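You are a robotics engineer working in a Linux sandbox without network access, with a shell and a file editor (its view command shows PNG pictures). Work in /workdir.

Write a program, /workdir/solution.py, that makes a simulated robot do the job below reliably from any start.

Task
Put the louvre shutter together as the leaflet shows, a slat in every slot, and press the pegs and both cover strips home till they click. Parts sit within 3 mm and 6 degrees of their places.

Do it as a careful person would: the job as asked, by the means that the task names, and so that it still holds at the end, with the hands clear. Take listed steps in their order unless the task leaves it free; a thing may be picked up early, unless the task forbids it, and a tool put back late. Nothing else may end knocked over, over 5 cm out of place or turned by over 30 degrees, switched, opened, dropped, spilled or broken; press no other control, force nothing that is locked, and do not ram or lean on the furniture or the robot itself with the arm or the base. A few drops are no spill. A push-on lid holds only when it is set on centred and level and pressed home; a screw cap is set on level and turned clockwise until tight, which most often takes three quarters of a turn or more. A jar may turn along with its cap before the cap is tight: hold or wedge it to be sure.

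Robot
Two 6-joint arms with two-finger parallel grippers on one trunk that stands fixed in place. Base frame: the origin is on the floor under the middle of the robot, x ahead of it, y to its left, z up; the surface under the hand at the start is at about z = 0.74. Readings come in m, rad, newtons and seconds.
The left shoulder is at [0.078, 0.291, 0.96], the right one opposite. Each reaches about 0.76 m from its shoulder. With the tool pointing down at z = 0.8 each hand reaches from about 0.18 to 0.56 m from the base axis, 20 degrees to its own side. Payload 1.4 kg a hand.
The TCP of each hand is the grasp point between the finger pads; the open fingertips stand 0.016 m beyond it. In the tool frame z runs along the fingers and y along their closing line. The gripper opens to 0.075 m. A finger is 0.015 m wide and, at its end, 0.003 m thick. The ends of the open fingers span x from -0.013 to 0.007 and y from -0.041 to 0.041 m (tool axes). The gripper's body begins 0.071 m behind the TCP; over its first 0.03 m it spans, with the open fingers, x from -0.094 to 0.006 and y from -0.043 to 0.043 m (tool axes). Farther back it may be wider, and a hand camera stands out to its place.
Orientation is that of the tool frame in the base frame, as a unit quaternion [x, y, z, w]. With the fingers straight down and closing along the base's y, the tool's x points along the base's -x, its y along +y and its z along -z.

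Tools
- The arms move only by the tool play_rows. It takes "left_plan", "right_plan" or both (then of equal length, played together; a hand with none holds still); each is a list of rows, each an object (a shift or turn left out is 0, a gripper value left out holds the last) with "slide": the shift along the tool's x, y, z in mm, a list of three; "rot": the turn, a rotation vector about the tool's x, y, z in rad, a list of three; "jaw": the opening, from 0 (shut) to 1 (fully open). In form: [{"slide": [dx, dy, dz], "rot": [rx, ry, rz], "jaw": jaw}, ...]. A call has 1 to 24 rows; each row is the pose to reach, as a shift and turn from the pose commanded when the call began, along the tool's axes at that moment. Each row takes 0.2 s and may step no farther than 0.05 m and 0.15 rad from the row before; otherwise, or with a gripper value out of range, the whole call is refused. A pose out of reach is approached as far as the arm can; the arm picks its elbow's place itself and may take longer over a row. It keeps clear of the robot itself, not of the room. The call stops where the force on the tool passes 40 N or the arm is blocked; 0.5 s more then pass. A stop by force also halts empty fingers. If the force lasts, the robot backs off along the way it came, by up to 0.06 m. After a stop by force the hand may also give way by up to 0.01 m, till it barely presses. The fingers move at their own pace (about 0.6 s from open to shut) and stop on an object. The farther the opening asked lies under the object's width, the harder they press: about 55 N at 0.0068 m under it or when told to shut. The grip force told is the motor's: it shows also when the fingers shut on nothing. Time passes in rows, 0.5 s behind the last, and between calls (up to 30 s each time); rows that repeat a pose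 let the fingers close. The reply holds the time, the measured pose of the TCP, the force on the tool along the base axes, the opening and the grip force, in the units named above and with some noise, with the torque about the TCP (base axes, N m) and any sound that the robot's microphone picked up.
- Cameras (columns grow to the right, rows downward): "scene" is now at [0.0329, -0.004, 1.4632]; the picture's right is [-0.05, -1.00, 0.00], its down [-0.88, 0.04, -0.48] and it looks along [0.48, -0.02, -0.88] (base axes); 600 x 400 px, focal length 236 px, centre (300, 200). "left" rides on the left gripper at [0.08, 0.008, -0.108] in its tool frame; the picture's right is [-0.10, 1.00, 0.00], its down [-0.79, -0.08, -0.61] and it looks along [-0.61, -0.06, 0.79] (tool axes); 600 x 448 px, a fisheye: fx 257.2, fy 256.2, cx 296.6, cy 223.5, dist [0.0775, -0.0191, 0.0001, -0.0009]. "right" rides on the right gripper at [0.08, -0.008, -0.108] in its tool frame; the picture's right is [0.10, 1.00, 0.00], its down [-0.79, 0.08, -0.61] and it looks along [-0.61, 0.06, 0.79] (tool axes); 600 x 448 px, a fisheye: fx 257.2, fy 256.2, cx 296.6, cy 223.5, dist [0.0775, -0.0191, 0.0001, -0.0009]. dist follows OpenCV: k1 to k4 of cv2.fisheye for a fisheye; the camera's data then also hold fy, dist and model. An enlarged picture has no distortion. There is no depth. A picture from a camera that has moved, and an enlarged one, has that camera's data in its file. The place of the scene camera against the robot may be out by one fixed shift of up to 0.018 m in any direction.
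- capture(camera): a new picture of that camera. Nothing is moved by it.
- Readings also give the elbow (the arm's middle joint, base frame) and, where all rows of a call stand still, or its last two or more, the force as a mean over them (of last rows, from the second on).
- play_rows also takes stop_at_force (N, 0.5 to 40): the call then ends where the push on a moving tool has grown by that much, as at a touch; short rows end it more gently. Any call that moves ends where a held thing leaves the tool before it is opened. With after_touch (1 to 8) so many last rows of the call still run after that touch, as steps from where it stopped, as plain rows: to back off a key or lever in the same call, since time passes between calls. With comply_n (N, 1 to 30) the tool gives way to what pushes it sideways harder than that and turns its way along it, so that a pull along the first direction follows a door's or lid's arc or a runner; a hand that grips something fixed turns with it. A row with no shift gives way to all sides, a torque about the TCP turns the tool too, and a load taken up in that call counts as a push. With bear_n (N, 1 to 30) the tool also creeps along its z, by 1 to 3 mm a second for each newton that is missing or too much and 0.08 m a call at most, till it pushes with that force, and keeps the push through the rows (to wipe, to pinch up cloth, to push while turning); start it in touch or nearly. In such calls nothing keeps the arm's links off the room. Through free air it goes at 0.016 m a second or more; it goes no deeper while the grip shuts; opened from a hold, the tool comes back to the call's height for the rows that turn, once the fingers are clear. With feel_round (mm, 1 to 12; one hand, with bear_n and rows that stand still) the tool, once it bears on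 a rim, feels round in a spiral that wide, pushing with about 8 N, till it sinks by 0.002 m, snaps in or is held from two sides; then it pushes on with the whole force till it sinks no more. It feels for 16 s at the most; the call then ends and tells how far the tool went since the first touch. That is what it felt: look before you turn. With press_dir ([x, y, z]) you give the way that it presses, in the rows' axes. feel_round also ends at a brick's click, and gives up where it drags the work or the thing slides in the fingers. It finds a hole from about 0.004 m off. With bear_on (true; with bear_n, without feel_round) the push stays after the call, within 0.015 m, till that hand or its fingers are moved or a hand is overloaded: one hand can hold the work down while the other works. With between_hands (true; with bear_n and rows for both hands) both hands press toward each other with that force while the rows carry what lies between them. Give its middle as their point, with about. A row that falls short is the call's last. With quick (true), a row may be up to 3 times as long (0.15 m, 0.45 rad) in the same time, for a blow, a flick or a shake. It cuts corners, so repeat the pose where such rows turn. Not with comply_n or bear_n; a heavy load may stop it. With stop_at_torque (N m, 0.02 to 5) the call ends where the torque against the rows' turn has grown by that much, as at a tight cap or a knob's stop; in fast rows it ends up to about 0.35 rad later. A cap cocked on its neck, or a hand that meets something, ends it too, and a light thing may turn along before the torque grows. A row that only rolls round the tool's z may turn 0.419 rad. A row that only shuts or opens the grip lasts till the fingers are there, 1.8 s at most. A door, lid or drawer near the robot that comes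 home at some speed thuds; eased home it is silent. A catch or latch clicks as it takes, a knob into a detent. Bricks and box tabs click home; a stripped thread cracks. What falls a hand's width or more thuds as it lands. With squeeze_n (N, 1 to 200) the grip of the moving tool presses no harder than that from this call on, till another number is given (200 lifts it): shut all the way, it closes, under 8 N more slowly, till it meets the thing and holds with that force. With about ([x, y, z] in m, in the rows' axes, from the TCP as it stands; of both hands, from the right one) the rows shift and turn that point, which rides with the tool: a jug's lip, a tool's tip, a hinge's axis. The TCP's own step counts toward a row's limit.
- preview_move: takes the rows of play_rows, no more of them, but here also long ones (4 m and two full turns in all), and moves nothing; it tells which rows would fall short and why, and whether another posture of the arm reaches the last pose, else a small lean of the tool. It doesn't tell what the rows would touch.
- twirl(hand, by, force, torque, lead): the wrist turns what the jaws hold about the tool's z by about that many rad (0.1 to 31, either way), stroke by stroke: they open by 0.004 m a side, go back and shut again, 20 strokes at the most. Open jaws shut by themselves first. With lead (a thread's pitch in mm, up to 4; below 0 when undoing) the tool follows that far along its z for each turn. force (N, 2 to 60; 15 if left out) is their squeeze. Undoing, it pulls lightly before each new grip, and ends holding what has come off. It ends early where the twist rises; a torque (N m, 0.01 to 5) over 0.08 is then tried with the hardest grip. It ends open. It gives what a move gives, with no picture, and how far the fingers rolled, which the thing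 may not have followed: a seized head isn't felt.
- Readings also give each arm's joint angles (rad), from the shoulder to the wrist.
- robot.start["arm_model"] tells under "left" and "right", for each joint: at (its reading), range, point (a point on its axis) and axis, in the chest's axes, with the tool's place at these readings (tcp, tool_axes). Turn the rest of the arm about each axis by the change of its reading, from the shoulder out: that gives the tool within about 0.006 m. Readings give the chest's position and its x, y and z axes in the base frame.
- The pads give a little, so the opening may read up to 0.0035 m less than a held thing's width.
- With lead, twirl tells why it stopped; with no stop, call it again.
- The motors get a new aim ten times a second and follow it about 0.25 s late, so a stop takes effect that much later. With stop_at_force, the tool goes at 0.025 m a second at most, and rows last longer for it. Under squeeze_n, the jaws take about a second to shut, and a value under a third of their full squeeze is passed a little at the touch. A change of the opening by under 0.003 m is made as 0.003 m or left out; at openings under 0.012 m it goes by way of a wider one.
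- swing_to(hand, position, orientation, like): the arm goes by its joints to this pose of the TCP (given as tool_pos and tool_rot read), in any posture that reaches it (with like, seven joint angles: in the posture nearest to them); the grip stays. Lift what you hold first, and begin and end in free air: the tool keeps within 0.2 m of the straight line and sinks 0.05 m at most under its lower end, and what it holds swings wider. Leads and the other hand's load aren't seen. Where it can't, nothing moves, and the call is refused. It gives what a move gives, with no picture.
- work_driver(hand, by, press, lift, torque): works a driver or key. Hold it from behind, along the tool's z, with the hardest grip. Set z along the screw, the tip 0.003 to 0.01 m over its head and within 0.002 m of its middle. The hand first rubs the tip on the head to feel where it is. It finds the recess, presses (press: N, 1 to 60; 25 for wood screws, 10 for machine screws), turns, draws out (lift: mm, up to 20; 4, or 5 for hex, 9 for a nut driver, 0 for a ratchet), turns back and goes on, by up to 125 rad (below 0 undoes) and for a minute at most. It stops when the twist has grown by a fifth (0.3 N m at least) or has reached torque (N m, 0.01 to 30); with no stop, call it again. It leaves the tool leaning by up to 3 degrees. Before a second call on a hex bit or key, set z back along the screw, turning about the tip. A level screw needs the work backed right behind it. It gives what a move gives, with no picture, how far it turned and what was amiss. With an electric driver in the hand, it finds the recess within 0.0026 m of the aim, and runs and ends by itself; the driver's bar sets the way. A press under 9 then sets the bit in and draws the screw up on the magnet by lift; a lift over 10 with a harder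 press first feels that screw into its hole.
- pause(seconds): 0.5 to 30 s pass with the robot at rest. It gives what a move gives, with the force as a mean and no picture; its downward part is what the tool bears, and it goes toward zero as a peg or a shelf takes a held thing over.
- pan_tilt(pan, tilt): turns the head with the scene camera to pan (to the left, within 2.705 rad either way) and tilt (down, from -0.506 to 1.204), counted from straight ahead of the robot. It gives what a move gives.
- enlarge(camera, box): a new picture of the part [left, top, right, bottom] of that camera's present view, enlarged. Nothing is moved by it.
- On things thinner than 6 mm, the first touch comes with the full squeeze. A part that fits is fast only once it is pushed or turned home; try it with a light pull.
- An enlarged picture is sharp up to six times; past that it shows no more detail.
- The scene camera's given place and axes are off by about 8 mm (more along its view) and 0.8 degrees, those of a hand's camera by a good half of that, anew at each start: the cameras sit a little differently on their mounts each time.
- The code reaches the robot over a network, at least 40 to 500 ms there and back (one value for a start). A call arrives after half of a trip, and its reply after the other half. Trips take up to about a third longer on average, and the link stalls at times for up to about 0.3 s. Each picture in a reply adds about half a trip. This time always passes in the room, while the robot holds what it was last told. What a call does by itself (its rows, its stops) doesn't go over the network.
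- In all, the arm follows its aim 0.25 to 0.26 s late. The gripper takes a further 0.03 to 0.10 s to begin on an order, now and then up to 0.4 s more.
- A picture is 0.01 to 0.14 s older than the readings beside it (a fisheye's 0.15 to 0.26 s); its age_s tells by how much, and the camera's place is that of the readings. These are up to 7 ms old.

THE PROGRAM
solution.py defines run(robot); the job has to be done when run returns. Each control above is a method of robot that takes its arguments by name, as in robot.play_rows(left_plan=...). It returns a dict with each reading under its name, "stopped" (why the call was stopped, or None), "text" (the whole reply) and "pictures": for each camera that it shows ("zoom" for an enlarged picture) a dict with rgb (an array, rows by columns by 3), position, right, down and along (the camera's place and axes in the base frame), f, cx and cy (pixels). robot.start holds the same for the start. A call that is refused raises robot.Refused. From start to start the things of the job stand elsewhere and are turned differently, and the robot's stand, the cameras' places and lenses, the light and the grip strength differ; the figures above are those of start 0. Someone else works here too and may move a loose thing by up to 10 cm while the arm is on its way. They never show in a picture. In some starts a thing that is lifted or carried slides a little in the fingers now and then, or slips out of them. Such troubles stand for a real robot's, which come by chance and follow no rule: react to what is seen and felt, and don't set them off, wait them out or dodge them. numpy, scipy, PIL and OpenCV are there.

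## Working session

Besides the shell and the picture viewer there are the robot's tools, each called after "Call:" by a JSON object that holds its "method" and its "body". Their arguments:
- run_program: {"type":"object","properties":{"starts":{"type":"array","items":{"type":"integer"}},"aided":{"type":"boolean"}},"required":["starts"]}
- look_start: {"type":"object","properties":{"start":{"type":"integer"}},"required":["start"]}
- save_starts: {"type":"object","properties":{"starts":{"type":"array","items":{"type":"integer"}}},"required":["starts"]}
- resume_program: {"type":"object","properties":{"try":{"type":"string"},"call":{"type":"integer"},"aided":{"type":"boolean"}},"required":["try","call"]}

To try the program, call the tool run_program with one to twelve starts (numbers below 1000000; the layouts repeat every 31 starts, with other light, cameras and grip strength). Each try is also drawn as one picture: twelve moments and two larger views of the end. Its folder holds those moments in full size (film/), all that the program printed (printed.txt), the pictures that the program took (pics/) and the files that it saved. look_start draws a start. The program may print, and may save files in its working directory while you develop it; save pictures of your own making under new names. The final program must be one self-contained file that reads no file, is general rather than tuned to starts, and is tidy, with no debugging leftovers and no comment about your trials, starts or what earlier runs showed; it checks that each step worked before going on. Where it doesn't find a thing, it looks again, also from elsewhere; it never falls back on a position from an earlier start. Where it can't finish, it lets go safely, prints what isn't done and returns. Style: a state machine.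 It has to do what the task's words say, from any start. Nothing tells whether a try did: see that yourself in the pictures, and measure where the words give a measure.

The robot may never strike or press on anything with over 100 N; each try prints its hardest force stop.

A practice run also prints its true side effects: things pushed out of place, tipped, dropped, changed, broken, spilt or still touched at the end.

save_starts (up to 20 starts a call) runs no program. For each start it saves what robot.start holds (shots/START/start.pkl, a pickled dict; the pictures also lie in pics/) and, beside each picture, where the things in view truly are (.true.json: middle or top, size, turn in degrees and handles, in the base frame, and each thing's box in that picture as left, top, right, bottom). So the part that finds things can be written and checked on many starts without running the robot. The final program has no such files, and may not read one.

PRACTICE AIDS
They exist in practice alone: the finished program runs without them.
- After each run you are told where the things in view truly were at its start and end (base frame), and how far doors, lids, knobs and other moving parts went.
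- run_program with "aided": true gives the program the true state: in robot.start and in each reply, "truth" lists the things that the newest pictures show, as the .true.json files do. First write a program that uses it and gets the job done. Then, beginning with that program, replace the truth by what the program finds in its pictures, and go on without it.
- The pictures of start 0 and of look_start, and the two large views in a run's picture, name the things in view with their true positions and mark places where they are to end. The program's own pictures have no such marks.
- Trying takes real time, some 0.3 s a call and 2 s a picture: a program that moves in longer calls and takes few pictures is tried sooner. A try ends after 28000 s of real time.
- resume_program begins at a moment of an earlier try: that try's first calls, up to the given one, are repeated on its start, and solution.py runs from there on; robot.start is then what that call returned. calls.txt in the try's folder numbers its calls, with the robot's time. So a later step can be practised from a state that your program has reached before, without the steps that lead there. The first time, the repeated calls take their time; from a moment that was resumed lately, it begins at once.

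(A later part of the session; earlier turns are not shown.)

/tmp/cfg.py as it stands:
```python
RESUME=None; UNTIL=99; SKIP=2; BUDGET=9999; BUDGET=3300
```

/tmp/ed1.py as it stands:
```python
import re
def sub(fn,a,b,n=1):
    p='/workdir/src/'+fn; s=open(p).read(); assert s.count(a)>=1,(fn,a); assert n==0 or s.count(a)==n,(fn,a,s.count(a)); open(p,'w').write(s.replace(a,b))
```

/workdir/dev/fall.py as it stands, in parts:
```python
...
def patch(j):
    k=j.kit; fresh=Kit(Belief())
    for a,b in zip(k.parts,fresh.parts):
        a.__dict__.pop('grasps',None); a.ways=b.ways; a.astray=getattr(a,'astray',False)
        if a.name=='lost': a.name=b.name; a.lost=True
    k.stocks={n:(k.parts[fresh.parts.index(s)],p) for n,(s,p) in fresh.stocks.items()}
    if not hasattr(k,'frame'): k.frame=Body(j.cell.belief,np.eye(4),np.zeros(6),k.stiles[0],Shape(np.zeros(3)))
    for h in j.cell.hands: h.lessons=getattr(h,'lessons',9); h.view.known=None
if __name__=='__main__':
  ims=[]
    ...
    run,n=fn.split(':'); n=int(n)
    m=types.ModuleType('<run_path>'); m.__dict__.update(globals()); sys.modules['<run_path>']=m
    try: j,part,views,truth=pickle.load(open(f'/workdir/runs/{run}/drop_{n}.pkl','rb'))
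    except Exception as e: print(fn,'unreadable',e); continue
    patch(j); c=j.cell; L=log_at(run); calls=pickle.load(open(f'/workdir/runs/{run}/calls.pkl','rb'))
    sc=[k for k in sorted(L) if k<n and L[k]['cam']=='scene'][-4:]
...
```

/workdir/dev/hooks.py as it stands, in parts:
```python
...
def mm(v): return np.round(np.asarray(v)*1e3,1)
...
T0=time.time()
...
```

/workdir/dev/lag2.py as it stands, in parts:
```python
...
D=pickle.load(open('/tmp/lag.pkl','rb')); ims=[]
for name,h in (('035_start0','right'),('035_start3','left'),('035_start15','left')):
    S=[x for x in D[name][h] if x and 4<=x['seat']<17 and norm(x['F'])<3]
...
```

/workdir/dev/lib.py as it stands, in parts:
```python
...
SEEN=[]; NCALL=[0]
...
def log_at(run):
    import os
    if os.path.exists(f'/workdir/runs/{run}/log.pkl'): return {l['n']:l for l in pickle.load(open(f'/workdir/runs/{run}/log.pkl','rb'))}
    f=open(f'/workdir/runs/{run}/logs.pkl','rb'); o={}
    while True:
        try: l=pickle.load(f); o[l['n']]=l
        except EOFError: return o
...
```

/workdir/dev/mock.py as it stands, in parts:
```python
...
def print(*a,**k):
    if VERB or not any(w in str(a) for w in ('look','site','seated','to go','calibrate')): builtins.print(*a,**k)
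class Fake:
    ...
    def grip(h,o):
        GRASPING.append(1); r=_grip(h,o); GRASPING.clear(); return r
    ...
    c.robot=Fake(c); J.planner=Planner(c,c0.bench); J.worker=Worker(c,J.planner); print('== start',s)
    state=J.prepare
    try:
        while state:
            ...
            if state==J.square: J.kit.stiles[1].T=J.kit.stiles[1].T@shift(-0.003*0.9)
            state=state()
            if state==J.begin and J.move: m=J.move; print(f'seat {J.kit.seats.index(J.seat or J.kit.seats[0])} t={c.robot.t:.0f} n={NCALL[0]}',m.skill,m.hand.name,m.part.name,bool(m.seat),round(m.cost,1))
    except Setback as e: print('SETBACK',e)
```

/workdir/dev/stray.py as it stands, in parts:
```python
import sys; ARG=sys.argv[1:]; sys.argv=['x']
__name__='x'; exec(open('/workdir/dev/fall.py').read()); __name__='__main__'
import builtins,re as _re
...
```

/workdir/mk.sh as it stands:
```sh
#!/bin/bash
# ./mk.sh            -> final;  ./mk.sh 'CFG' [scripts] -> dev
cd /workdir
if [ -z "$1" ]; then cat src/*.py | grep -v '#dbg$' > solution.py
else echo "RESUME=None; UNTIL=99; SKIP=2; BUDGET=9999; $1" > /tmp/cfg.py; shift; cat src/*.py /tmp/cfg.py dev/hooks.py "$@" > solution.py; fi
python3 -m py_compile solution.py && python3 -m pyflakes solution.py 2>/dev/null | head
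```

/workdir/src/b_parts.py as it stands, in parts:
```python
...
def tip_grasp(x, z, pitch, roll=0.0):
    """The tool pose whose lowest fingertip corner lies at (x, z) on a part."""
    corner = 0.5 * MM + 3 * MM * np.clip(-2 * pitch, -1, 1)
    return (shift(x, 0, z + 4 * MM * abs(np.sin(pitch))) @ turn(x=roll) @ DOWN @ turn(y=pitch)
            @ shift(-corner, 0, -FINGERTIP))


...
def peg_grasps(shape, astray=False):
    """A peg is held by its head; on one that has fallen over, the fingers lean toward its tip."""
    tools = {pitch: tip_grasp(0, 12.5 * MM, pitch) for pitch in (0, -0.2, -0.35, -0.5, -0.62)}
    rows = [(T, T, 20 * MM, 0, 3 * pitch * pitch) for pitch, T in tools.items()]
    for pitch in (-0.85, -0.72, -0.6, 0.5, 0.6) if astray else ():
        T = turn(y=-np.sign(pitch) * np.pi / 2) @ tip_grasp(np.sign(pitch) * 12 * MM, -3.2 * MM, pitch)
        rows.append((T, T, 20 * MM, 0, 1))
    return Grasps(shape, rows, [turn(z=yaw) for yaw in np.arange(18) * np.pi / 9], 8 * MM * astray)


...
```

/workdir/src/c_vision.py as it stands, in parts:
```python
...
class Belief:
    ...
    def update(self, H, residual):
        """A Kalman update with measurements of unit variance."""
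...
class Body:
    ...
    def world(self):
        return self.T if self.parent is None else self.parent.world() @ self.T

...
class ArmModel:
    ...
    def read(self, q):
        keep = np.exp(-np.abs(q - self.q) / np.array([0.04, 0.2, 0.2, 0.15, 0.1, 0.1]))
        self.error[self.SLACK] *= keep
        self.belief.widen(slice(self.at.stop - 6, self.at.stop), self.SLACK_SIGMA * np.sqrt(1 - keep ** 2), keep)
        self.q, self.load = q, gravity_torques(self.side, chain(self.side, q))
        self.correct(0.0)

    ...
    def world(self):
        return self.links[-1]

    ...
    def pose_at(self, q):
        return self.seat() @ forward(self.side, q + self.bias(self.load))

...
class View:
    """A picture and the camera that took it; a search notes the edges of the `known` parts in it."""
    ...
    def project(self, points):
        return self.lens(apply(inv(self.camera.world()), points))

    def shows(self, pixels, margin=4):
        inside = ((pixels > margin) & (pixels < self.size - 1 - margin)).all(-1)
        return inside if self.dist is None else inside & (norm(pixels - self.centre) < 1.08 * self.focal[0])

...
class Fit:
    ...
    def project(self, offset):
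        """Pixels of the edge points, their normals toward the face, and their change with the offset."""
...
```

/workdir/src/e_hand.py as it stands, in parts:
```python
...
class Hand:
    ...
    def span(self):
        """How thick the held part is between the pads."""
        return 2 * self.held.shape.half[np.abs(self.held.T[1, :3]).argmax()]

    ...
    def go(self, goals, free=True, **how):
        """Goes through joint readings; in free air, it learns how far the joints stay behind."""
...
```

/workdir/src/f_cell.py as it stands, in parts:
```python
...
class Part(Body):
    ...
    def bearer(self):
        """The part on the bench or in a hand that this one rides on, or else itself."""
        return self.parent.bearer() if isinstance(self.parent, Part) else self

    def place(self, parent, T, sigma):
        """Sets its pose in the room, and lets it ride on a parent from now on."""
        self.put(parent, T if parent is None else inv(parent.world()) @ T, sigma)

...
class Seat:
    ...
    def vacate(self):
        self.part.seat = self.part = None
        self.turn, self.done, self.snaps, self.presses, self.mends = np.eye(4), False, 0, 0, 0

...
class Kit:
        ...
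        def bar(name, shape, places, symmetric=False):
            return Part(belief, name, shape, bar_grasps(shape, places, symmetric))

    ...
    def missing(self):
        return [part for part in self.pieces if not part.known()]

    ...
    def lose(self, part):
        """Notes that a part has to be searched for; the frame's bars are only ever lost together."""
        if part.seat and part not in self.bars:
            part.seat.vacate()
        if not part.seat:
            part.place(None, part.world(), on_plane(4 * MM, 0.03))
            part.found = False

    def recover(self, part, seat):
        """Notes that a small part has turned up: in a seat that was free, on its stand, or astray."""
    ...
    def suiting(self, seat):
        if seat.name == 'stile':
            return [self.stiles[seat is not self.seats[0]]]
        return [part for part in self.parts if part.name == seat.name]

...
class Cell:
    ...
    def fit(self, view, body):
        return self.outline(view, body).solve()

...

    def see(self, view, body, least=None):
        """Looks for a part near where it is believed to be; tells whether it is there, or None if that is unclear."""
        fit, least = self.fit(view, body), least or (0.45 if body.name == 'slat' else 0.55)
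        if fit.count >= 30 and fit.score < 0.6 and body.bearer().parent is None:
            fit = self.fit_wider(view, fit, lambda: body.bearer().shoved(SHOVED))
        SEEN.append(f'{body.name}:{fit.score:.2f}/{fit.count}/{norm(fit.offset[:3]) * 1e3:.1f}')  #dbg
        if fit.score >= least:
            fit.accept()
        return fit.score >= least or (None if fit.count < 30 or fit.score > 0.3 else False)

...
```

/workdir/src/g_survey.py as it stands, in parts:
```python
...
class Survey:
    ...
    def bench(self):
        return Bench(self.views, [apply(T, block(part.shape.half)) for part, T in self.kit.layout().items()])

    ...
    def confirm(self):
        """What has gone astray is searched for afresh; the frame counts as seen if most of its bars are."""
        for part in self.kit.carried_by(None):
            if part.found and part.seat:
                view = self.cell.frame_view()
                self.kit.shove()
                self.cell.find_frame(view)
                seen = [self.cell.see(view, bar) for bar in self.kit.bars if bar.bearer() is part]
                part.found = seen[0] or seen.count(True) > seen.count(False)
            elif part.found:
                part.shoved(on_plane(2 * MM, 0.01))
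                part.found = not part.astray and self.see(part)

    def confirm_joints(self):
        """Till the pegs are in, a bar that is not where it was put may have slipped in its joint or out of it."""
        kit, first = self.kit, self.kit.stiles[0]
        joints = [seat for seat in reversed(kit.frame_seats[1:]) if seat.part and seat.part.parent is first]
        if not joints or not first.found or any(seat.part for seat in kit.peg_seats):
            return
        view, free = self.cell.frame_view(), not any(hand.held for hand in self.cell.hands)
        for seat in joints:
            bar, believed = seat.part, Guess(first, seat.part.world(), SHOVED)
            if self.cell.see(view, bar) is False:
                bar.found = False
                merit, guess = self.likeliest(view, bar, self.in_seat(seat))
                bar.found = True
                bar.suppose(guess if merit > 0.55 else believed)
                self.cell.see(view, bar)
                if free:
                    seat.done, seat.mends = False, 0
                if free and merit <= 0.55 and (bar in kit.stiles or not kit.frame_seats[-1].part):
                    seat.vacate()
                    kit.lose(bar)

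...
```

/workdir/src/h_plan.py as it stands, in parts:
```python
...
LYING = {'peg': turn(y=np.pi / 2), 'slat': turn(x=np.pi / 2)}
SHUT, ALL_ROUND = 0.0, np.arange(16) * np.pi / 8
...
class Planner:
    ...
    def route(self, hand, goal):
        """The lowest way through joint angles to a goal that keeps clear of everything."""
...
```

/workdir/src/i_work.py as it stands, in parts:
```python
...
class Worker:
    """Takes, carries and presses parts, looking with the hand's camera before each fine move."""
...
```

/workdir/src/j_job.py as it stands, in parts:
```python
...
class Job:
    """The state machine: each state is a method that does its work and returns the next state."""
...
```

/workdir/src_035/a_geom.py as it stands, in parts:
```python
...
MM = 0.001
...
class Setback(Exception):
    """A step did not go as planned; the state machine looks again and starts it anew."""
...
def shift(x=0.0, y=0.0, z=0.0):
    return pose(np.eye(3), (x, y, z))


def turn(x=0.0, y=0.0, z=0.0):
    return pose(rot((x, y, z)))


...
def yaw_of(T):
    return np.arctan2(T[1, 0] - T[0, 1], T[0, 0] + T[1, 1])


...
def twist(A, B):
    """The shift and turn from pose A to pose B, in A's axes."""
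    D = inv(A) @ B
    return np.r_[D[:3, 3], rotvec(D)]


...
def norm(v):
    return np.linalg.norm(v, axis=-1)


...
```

```bash
cd /workdir && cat > /tmp/e.py <<'EOF'
exec(open('/tmp/ed1.py').read())
sub('b_parts.py','''    """A peg is held by its head; on one that has fallen over, the fingers lean toward its tip."""''','''    """A peg is held by its head; on one that has fallen over, the fingers lean toward its tip unless it is only moved."""''')
sub('b_parts.py','''    for pitch in (-0.85, -0.72, -0.6, 0.5, 0.6) if astray else ():
        T = turn(y=-np.sign(pitch) * np.pi / 2) @ tip_grasp(np.sign(pitch) * 12 * MM, -3.2 * MM, pitch)
        rows.append((T, T, 20 * MM, 0, 1))
''','''    for pitch in (-0.95, -0.85, -0.72, -0.6, 0.5, 0.6, -0.25, 0.25, -0.01, 0.01) if astray else ():
        T = turn(y=-np.sign(pitch) * np.pi / 2) @ tip_grasp(np.clip(24 * pitch, -12, 12) * MM, -3.2 * MM, pitch)
        rows.append((T, T, 20 * MM, 0, 1))
''')
EOF
python3 /tmp/e.py; (python3 dev/stray.py peg 3 9 13 14 > /tmp/o1 2>&1 & python3 dev/stray.py peg 15 16 12 18 > /tmp/o2 2>&1 ; wait); cat /tmp/o1 /tmp/o2
```

```text
3 5 I2(z36 p0.0) L3(z37 p0.0) I3(z37 p0.0) I2(z37 p0.0) I2(z37 p0.0) I3(z37 p0.0) L3(z37 p0.0) I3(z4 p0.0) I2(z37 p0.0) I3(z37 p0.0)
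9 7 I2(z26 p0.0) L3(z29 p0.5) L3(z36 p0.0) L3(z26 p0.0) N(z4 p0.0 x463 y-302) N(z4 p0.0 x467 y-259) L3(z4 p0.0) N(z4 p0.0 x464 y-318) L3(z26 p0.0) I2(z36 p0.0)
13 7 I2(z23 p-0.5) I2(z36 p0.0) I3(z26 p0.0) L4(z33 p0.5) I3(z36 p0.0) L3(z36 p0.0) I2(z36 p0.0) I3(z36 p0.0) I2(z36 p0.0) N(z4 p0.0 x509 y-291)
14 7 I2(z26 p0.0) I3(z36 p0.0) N(z36 p0.0 x567 y-196) N(z36 p0.0 x548 y-203) I2(z36 p0.0) L3(z36 p0.0) N(z36 p0.0 x627 y-189) N(z36 p0.0 x461 y-207) I3(z34 p-0.3) L3(z29 p0.5)
peg Counter({'insert': 21, 'lay': 11, 'none': 8})
15 5 I2(z13 p-0.5) I3(z32 p-0.5) I3(z4 p0.0) I2(z26 p-0.5) I2(z36 p0.0) I3(z4 p0.0) L3(z4 p0.0) I3(z4 p0.0) I3(z4 p0.0) I3(z4 p0.0)
16 7 I2(z26 p0.0) L3(z26 p0.5) I2(z33 p-0.5) L3(z26 p0.0) I2(z4 p0.0) L3(z4 p0.0) L3(z4 p0.0) I2(z4 p0.0) L3(z26 p0.0) I3(z36 p0.0)
12 7 I2(z23 p-0.5) I3(z36 p0.0) L3(z26 p0.0) N(z32 p0.5 x539 y-200) L3(z35 p0.0) N(z36 p0.0 x485 y-209) I2(z30 p-0.5) I3(z35 p0.0) I3(z36 p0.0) I3(z11 p-0.3)
18 7 I3(z26 p0.0) I3(z36 p0.0) N(z36 p0.0 x627 y-171) N(z36 p0.0 x608 y-182) L3(z29 p0.5) L3(z36 p0.0) N(z36 p0.0 x687 y-158) I3(z36 p0.0) N(z19 p0.5 x481 y-179) I3(z36 p0.0)
peg Counter({'insert': 24, 'lay': 10, 'none': 6})
```

```bash
cd /workdir && python3 - <<'EOF'
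s=open('dev/mock.py').read()
s=s.replace("            state=state()\n","""            if state==J.choose and '-s' in sys.argv:
                n=sum(x.done for x in J.kit.seats)
                if n in (5,7,10,16,17) and n not in STRAYED and not J.kit.seats[n].part:
                    STRAYED.add(n); seat=J.kit.seats[n]; p=[p for p in J.kit.suiting(seat) if not p.seat][-1]
                    T=J.kit.stiles[0].world()@shift(0.02,0,0.016+min(p.shape.half))@turn(z=n*1.1 if p.name=='peg' else .2)@LYING.get(p.name,np.eye(4))
                    J.kit.lose(p); J.lookouts=[T[:3,3]]; J.scene=types.SimpleNamespace(bench=lambda:c0.bench)
                    def Survey(cell,hand): p.place(None,T,np.zeros(6)); cell.kit.recover(p,seat); print('RECOVERED',p.name)
                    state=J.chart
            state=state()
""")
s=s.replace("    state=J.prepare\n","    state=J.prepare; STRAYED=set()\n")
open('dev/mock.py','w').write(s)
EOF
(python3 dev/mock.py 3 -s > /tmp/o1 2>&1 & python3 dev/mock.py 14 -s > /tmp/o2 2>&1; wait); grep -v inspect /tmp/o1 | tail -42; grep -v inspect /tmp/o2 | tail -42
```

```text
SITE [35]
seat 0 t=0 n=0 lay left stile True 1.4
seat 1 t=23 n=11 insert left rail True 2.2
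brace 0.8 [-0.2  4.5 32. ]
seat 2 t=70 n=34 insert right rail True 3.0
brace 0.8 [25.2  4.5 32. ]
seat 3 t=116 n=57 insert right stile True 2.3
brace 1.5 [ 4.2  6.8 33.6]
seat 4 t=164 n=80 insert right peg True 1.3
seat 4 t=197 n=97 tamp left peg True 0.3
RECOVERED peg
seat 5 t=225 n=110 insert left peg True 2.4
seat 5 t=249 n=122 tamp left peg True 0.4
seat 6 t=269 n=133 insert right peg True 0.8
seat 6 t=307 n=151 tamp right peg True 0.3
RECOVERED peg
seat 7 t=329 n=163 lay right peg False 3.0
seat 7 t=358 n=176 insert right peg True 3.4
seat 7 t=385 n=189 tamp right peg True 0.4
seat 8 t=405 n=200 draw left slat False 0.8
seat 8 t=426 n=209 insert left slat True 1.8
seat 9 t=459 n=224 draw left slat False 0.8
seat 9 t=477 n=232 insert left slat True 1.8
RECOVERED slat
seat 10 t=513 n=248 insert right slat True 2.3
seat 10 t=547 n=262 tamp left slat True 0.3
seat 11 t=566 n=271 insert left slat True 1.4
seat 12 t=595 n=285 insert left slat True 1.2
seat 13 t=626 n=299 insert left slat True 1.1
seat 14 t=656 n=313 insert left slat True 1.1
seat 15 t=686 n=327 insert left slat True 1.1
RECOVERED slat
seat 16 t=720 n=342 insert right slat True 2.3
seat 16 t=753 n=356 tamp left slat True 0.3
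RECOVERED strip
seat 10 t=781 n=368 tamp left slat True 0.4
seat 16 t=795 n=376 tamp left slat True 0.3
seat 17 t=810 n=385 insert left strip True 1.1
seat 17 t=831 n=396 tamp left strip True 0.4
seat 18 t=846 n=404 insert left strip True 1.4
seat 18 t=869 n=415 tamp left strip True 0.5
The shutter is together.
seat 0 t=28 n=12 lay right stile True 2.8
seat 1 t=56 n=24 insert left rail True 2.0
brace 0.8 [-0.2  4.5 32. ]
seat 2 t=107 n=48 insert right rail True 2.2
brace 1.4 [55.2  4.5 32. ]
seat 3 t=156 n=71 lay right stile False 4.9
seat 3 t=184 n=83 insert left stile True 1.9
brace 0.9 [ 0.5  5.  32. ]
seat 4 t=235 n=108 insert right peg True 0.8
seat 4 t=277 n=127 tamp right peg True 0.4
RECOVERED peg
seat 5 t=294 n=138 insert left peg True 2.8
seat 5 t=326 n=151 tamp left peg True 0.6
seat 6 t=347 n=162 insert right peg True 0.9
seat 6 t=384 n=180 tamp right peg True 0.4
RECOVERED peg
MARGIN -8.0 True
seat 7 t=400 n=191 insert right peg True 3.4
seat 7 t=428 n=204 tamp right peg True 1.4
seat 8 t=447 n=215 draw left slat False 0.8
seat 8 t=470 n=225 insert left slat True 2.1
seat 9 t=508 n=241 insert left slat True 1.6
RECOVERED slat
seat 10 t=559 n=259 insert right slat True 2.8
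seat 10 t=587 n=271 tamp left slat True 0.5
seat 11 t=607 n=280 draw left slat False 0.9
seat 11 t=626 n=289 insert left slat True 1.9
seat 12 t=658 n=304 insert left slat True 1.4
seat 13 t=687 n=318 insert left slat True 1.3
seat 14 t=715 n=332 insert left slat True 1.2
seat 15 t=751 n=348 insert left slat True 1.1
RECOVERED slat
seat 16 t=795 n=366 insert right slat True 2.6
seat 16 t=824 n=378 tamp left slat True 0.3
RECOVERED strip
seat 10 t=859 n=391 tamp left slat True 0.5
seat 16 t=874 n=399 tamp left slat True 0.3
seat 17 t=891 n=408 insert right strip True 1.2
seat 17 t=914 n=419 tamp right strip True 0.4
seat 18 t=932 n=428 insert left strip True 1.9
seat 18 t=960 n=441 tamp right strip True 1.2
The shutter is together.
```

```bash
cd /workdir && for s in 3 9 13 14 15 16; do grep "^===" runs/035_start$s/out.txt | tail -1 | cut -c1-60; grep "^wall" runs/035_start$s/out.txt; done; cat >> dev/hooks.py <<'EOF'
_travel=Worker.travel
def travel(w,hand,goal,jaw=None):
    seat=next((s for s in w.kit.seats if not s.done),None); n=w.kit.seats.index(seat) if seat else -1
    if hand.held and n in PLAN and hand.held.name==seat.name and not hand.held.seat:
        u=PLAN.pop(n); stops=w.planner.route(hand,goal); q=np.vstack([np.linspace(a,b,12) for a,b in zip([hand.arm.q]+stops,stops)])
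        P=np.array([hand.arm.pose_at(a)[:2,3] for a in q]); d=np.r_[0,np.cumsum(norm(np.diff(P,axis=0)))]; k=min(int(np.searchsorted(d,u*d[-1])),len(q)-1)
        hand.go(stops[:k//12]+[q[k]]); print(NCALL[0],'FORCED DROP',hand.held.name,mm(hand.held.world()[:3,3]))
        hand.grip(hand.span()+12*MM); hand.grip(SHUT); raise Setback('forced drop')
    return _travel(w,hand,goal,jaw)
Worker.travel=travel
PLAN={}
_init=Job.__init__
def init(j,robot):
    _init(j,robot); sig=np.r_[robot.start['left_tool_pos'],robot.start['right_tool_pos']]
    for s,plan in DROPS:
        if norm(sig-s)<1.5*MM: PLAN.update(plan); print('PLAN',plan)
Job.__init__=init
EOF
sed -i 's/BUDGET=9999;/BUDGET=9999; DROPS=[];/' mk.sh
cat > dev/drops.py <<'EOF'
import pickle,sys,numpy as np
plans=eval(sys.argv[1]); o=[]
for s,p in plans.items():
    st=pickle.load(open(f'/workdir/shots/{s}/start.pkl','rb')); o.append((np.r_[st['left_tool_pos'],st['right_tool_pos']].round(4).tolist(),p))
print('DROPS='+repr(o))
EOF
python3 - <<'EOF'
import pickle,numpy as np
S=[np.r_[(st:=pickle.load(open(f'/workdir/shots/{s}/start.pkl','rb')))['left_tool_pos'],st['right_tool_pos']] for s in range(20)]
print(min(np.linalg.norm(a-b) for i,a in enumerate(S) for b in S[:i]))
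EOF
```

```text
=== 670 t=1071.5 wall=2172 seat 18 right strip tamp 0.6 roll
wall calls/pics [1594.  442.] cpu 100
=== 638 t=1183.7 wall=2207 seat 18 right strip tamp 0.6 roll
wall calls/pics [1593.  498.] cpu 90
=== 654 t=1075.2 wall=2261 seat 18 right strip tamp 0.7 roll
wall calls/pics [1487.  416.] cpu 271
=== 750 t=1262.8 wall=2506 seat 18 right strip tamp 1.3 roll
wall calls/pics [1876.  503.] cpu 97
=== 796 t=1201.2 wall=2530 seat 18 right strip tamp 1.2 roll
wall calls/pics [1897.  501.] cpu 111
=== 609 t=1012.6 wall=2021 seat 18 right strip tamp 0.6 roll
wall calls/pics [1484.  429.] cpu 86
0.009014987520790031
```

```bash
cd /workdir && sed -i 's/norm(sig-s)<1.5\*MM/norm(sig-s)<4*MM/' dev/hooks.py && cat > dev/surv_t.py <<'EOF'
import sys; sys.argv=['x']
__name__='x'; exec(open('/workdir/dev/fall.py').read()); __name__='__main__'
run,n='035_start0',345
def load():
    m=types.ModuleType('<run_path>'); m.__dict__.update(globals()); sys.modules['<run_path>']=m
    j,part,views,truth=pickle.load(open(f'/workdir/runs/{run}/drop_{n}.pkl','rb')); patch(j); c=j.cell; L=log_at(run)
    for v in views: v.known=None
    sc=[View(L[k]['pic'],c.head) for k in (337,338,339)]+[views[0]]
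    def scene_view(points=None):
        if points is None: return sc[0]
        return max(sc[1:],key=lambda v:v.shows(v.project(np.array(points)),-30).mean()+v.focal[0]*1e-5)
    c.scene_view=scene_view; c.hand_view=lambda h,p=None:views[1]
    return j,part,views,sc
j,part,views,sc=load(); t=time.time()
S=Survey(j.cell); print(time.time()-t,[p.name for p in j.kit.missing()],mm(S.leads),SEEN); b=S.bench()
h=[h for h in j.cell.hands if h.camera is views[1].camera][0]; calls=pickle.load(open(f'/workdir/runs/{run}/calls.pkl','rb')); h.arm.read([x for x in calls if x['n']>343][0]['q'][h.name])
SEEN.clear(); S=Survey(j.cell,h); print(time.time()-t,[p.name for p in j.kit.missing()],part.astray,SEEN)
# joints
for case in ('slip','shove','lost rail','all lost'):
    j,part,views,sc=load(); K=j.kit; SEEN.clear()
    for s in K.peg_seats:
        if s.part: s.vacate()
    part.found=True; T0=[b.world() for b in K.bars]
    if case=='slip': K.stiles[1].T=K.stiles[1].T@shift(y=-.02)
    if case=='shove': K.stiles[0].T=K.stiles[0].T@shift(.014,.005)@turn(z=.04)
    if case=='lost rail': K.stiles[0].T=K.stiles[0].T@shift(.08,.05)@turn(z=.3)
    if case=='all lost':
        for p in (K.holder,K.rack,K.trestle): p.found=False
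    S=Survey(j.cell); print(case,[p.name for p in K.missing()],[s.done for s in K.frame_seats],[mm(twist(T,b.world())[[0,1,5]]).tolist() for T,b in zip(T0,K.bars)],SEEN[:12])
EOF
python3 dev/surv_t.py 2>&1 | cut -c1-700
```

```text
FALLEN peg False [(0.84, 0, [281.0, -182.0, 777.0], [-1.0, 0.0, 0.0]), (0.76, 0, [683.0, -34.0, 744.0], [1.0, 0.0, 0.0]), (0.75, 0, [287.0, -190.0, 764.0], [-0.0, -0.0, 1.0]), (0.74, 0, [654.0, 65.0, 752.0], [0.9, 0.0, 0.4]), (0.6, 0, [665.0, -3.0, 752.0], [0.9, 0.0, 0.4])]
9.974110126495361 ['peg'] [[ 286.9 -190.2  764.2]
 [ 286.9 -190.2  764.2]
 [ 682.6  -33.6  744. ]
 [ 280.7 -181.8  777. ]] ['wider0.89>0.90', 'stile:0.94/352/0.1', 'stile:0.96/348/0.8', 'rail:0.94/48/0.1', 'rail:0.70/112/0.3', 'peg holder:0.89/188/0.0', 'slat:0.79/176/0.2', 'slat:0.88/176/0.6', 'slat:0.89/176/0.1', 'slat:0.75/176/0.1', 'slat:0.89/173/0.1', 'slat:0.78/173/0.1', 'slat:0.74/173/0.0', 'slat:0.76/173/0.1', 'slat:0.82/173/0.1', 'strip:0.96/176/0.3', 'strip:0.94/150/0.1']
FALLEN peg True [(0.82, 0, [281.0, -182.0, 777.0], [-1.0, 0.0, 0.0]), (0.82, 0, [281.0, -182.0, 777.0], [-1.0, 0.0, 0.0]), (0.67, 0, [278.0, -160.0, 784.0], [0.9, 0.0, 0.4]), (0.56, 0, [306.0, -311.0, 762.0], [1.0, 0.0, 0.0]), (0.55, 0, [302.0, -291.0, 761.0], [1.0, 0.0, 0.0])]
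18.499752521514893 [] True ['stile:0.85/416/1.1', 'stile:0.91/260/0.5', 'rail:0.98/73/0.1', 'rail:0.90/114/0.1', 'peg:0.62/46/0.4', 'peg:0.95/77/0.6', 'peg:0.90/48/0.3', 'slat:0.77/156/0.6', 'slat:0.76/161/0.2', 'slat:0.84/134/0.2', 'slat:0.68/155/0.1', 'slat:0.83/152/0.2', 'slat:0.73/131/0.1', 'slat:0.76/89/0.1', 'slat:0.74/42/0.1', 'slat:0.00/0/0.0', 'strip:0.80/30/1.0', 'strip:0.95/15/0.0', 'peg holder:0.90/185/0.2', 'peg:0.96/106/4.0']
slip [] [np.True_, np.True_, np.True_, np.True_] [[-0.3, 18.9, 4.4], [-0.4, 0.7, 3.3], [-18.1, -0.3, 1.0], [-20.2, -0.1, -2.7]] ['wider0.50>0.51', 'stile:0.94/352/0.1', 'wider0.19>0.83', 'stile:0.83/369/20.7', 'rail:0.80/51/0.1', 'wider0.57>0.58', 'rail:0.57/145/1.6', 'peg:0.69/53/6.1', 'peg holder:0.89/188/0.0', 'slat:0.79/176/0.2', 'slat:0.88/176/0.6', 'slat:0.89/176/0.1']
shove [] [np.True_, np.True_, np.True_, np.True_] [[-0.2, 0.1, 0.4], [-0.5, 0.8, 3.0], [-0.0, -0.3, -1.1], [-0.3, -0.2, -2.0]] ['wider0.83>0.90', 'stile:0.88/350/14.8', 'stile:0.96/348/0.8', 'rail:0.94/48/0.1', 'rail:0.70/112/0.3', 'peg:0.69/53/6.1', 'peg holder:0.89/188/0.0', 'slat:0.79/176/0.2', 'slat:0.88/176/0.6', 'slat:0.89/176/0.1', 'slat:0.75/176/0.1', 'slat:0.89/173/0.1']
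FALLEN peg False [(0.89, 0, [292.0, -190.0, 744.0], [-1.0, 0.0, 0.0]), (0.77, 0, [682.0, -33.0, 744.0], [1.0, 0.0, 0.0]), (0.74, 0, [652.0, 65.0, 752.0], [0.9, 0.0, 0.4]), (0.72, 0, [287.0, -190.0, 764.0], [-0.0, -0.0, 1.0]), (0.66, 'stile', [863.0, 201.0, 780.0], [0.0, 0.0, 1.0])]
lost rail ['stile', 'stile', 'rail', 'rail', 'peg', 'peg', 'peg'] [np.True_, np.True_, np.True_, np.True_] [[119.5, -551.6, -202.9], [88.1, -548.4, -202.9], [522.6, 105.3, -202.9], [577.7, 100.5, -202.9]] ['wider0.04>0.50', 'wider0.04>0.04', 'stile:0.04/385/4.0', 'wider0.06>0.07', 'stile:0.06/346/6.3', 'wider0.06>0.06', 'rail:0.06/115/1.7', 'wider0.12>0.13', 'rail:0.12/94/7.0', 'wider0.41>0.42', 'peg:0.41/121/5.2', 'peg holder:0.89/188/0.0']
all lost [] [np.True_, np.True_, np.True_, np.True_] [[-0.4, 0.2, 0.2], [-0.6, 0.9, 3.0], [-0.2, -0.4, -1.0], [-0.4, -0.3, -2.0]] ['wider0.89>0.90', 'stile:0.94/352/0.1', 'stile:0.96/348/0.8', 'rail:0.94/48/0.1', 'rail:0.70/112/0.3', 'peg:0.69/53/6.1', 'stile:0.96/350/0.0', 'rail:0.95/48/0.1', 'rail:0.70/111/0.1', 'peg holder:0.96/188/1.3', 'slat:0.79/176/1.9', 'slat:0.88/176/0.5']
```

```bash
cd /workdir && cat > /tmp/e.py <<'EOF'
exec(open('/tmp/ed1.py').read())
sub('f_cell.py','''    def see(self, view, body, least=None):''','''    def see(self, view, body, least=None, widely=True):''')
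sub('f_cell.py','''        if fit.count >= 30 and fit.score < 0.6 and''','''        if widely and fit.count >= 30 and fit.score < 0.6 and''')
sub('g_survey.py','''seen = [self.cell.see(view, bar) for bar in self.kit.bars if bar.bearer() is part]''','''seen = [self.cell.see(view, bar, widely=bar is part) for bar in self.kit.bars if bar.bearer() is part]''')
sub('g_survey.py','''            if self.cell.see(view, bar) is False:''','''            if not self.cell.see(view, bar, widely=False):''')
sub('g_survey.py','''                self.cell.see(view, bar)
                if free:''','''                self.cell.see(view, bar, widely=False)
                if free:''')
s=open('/workdir/dev/surv_t.py').read()
a=s.index("j,part,views,sc=load(); t="); b=s.index("# joints")
s=s[:a]+'''_en=Survey.end_notch
def en(s,v,T,side): r=_en(s,v,T,side); print('notch',mm(T[:2,3]),round(yaw_of(T),2),round(r,3)); return r
Survey.end_notch=en
_bo=Survey.best_of
def bo(s,p,poses,least): r=_bo(s,p,poses,least); print('best_of',p.name,mm(p.world()[:2,3]),r); return r
Survey.best_of=bo
'''+s[b:].replace(",'all lost')",")").replace("'shove',","")
open('/workdir/dev/surv_t2.py','w').write(s)
EOF
python3 /tmp/e.py; python3 dev/surv_t2.py 2>&1 | cut -c1-500
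```

```text
slip [] [np.True_, np.True_, np.True_, False] [[-0.2, 0.0, 0.0], [-0.5, 0.9, 2.1], [-0.7, -0.1, 0.6], [-0.9, -0.1, -1.0]] ['wider0.50>0.51', 'stile:0.94/352/0.1', 'stile:0.19/376/2.5', 'rail:0.71/72/0.7', 'rail:0.59/153/1.0', 'peg:0.69/53/6.1', 'peg holder:0.89/188/0.0', 'slat:0.79/176/0.2', 'slat:0.88/176/0.6', 'slat:0.89/176/0.1', 'slat:0.75/176/0.1', 'slat:0.89/173/0.1']
best_of stile [281.1 -54.5] True
notch [281.  -54.4] 1.58 -0.276
best_of stile [437.  -54.1] True
notch [437.  -54.1] -1.56 -0.391
best_of stile [612.  -26.8] False
best_of stile [ 298.9 -211.1] False
best_of stile [803.1  -2. ] False
best_of stile [280.8 -54.6] True
notch [280.8 -54.5] 1.58 -0.276
best_of stile [436.7 -54.1] True
notch [436.7 -54.1] -1.56 -0.391
best_of stile [ 618.  -137.8] False
best_of stile [ 301.8 -210.7] False
best_of stile [832.3  67.8] False
FALLEN peg False [(0.89, 0, [292.0, -190.0, 744.0], [-1.0, 0.0, 0.0]), (0.77, 0, [682.0, -33.0, 744.0], [1.0, 0.0, 0.0]), (0.74, 0, [652.0, 65.0, 752.0], [0.9, 0.0, 0.4]), (0.72, 0, [287.0, -190.0, 764.0], [-0.0, -0.0, 1.0]), (0.66, 'stile', [863.0, 201.0, 780.0], [0.0, 0.0, 1.0])]
lost rail ['stile', 'stile', 'rail', 'rail', 'peg', 'peg', 'peg'] [np.True_, np.True_, np.True_, np.True_] [[119.5, -551.6, -202.9], [88.1, -548.4, -202.9], [522.6, 105.3, -202.9], [577.7, 100.5, -202.9]] ['wider0.04>0.50', 'wider0.04>0.04', 'stile:0.04/385/4.0', 'stile:0.06/346/6.3', 'rail:0.06/115/1.7', 'rail:0.12/94/7.0', 'wider0.41>0.42', 'peg:0.41/121/5.2', 'peg holder:0.89/188/0.0', 'slat:0.79/176/0.2', 'slat:0.88/176/0.6', 'slat:0.89/176/0.1']
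```

```bash
cd /workdir && D=$(python3 dev/drops.py "{1:{10:.5,18:.5},2:{6:.5,14:.9},5:{2:.5,12:.2},11:{7:.8,17:.9},12:{9:.7,15:.3},18:{3:.5,16:.6},19:{5:.3,11:1.0}}") && ./mk.sh "BUDGET=3300; $D" && rm -rf src_036 && cp -r src src_036 && python3 -c "
import ast;ast.parse(open('solution.py').read())"; tail -3 /tmp/cfg.py | cut -c1-300
```

```text
RESUME=None; UNTIL=99; SKIP=2; BUDGET=9999; DROPS=[]; BUDGET=3300; DROPS=[([0.345, 0.1925, 0.9669, 0.3105, -0.121, 0.9972], {10: 0.5, 18: 0.5}), ([0.3468, 0.1878, 0.9665, 0.2586, -0.0802, 1.0063], {6: 0.5, 14: 0.9}), ([0.1751, 0.5263, 0.9883, 0.2639, -0.064, 0.967], {2: 0.5, 12: 0.2}), ([0.3013, 0.1
```

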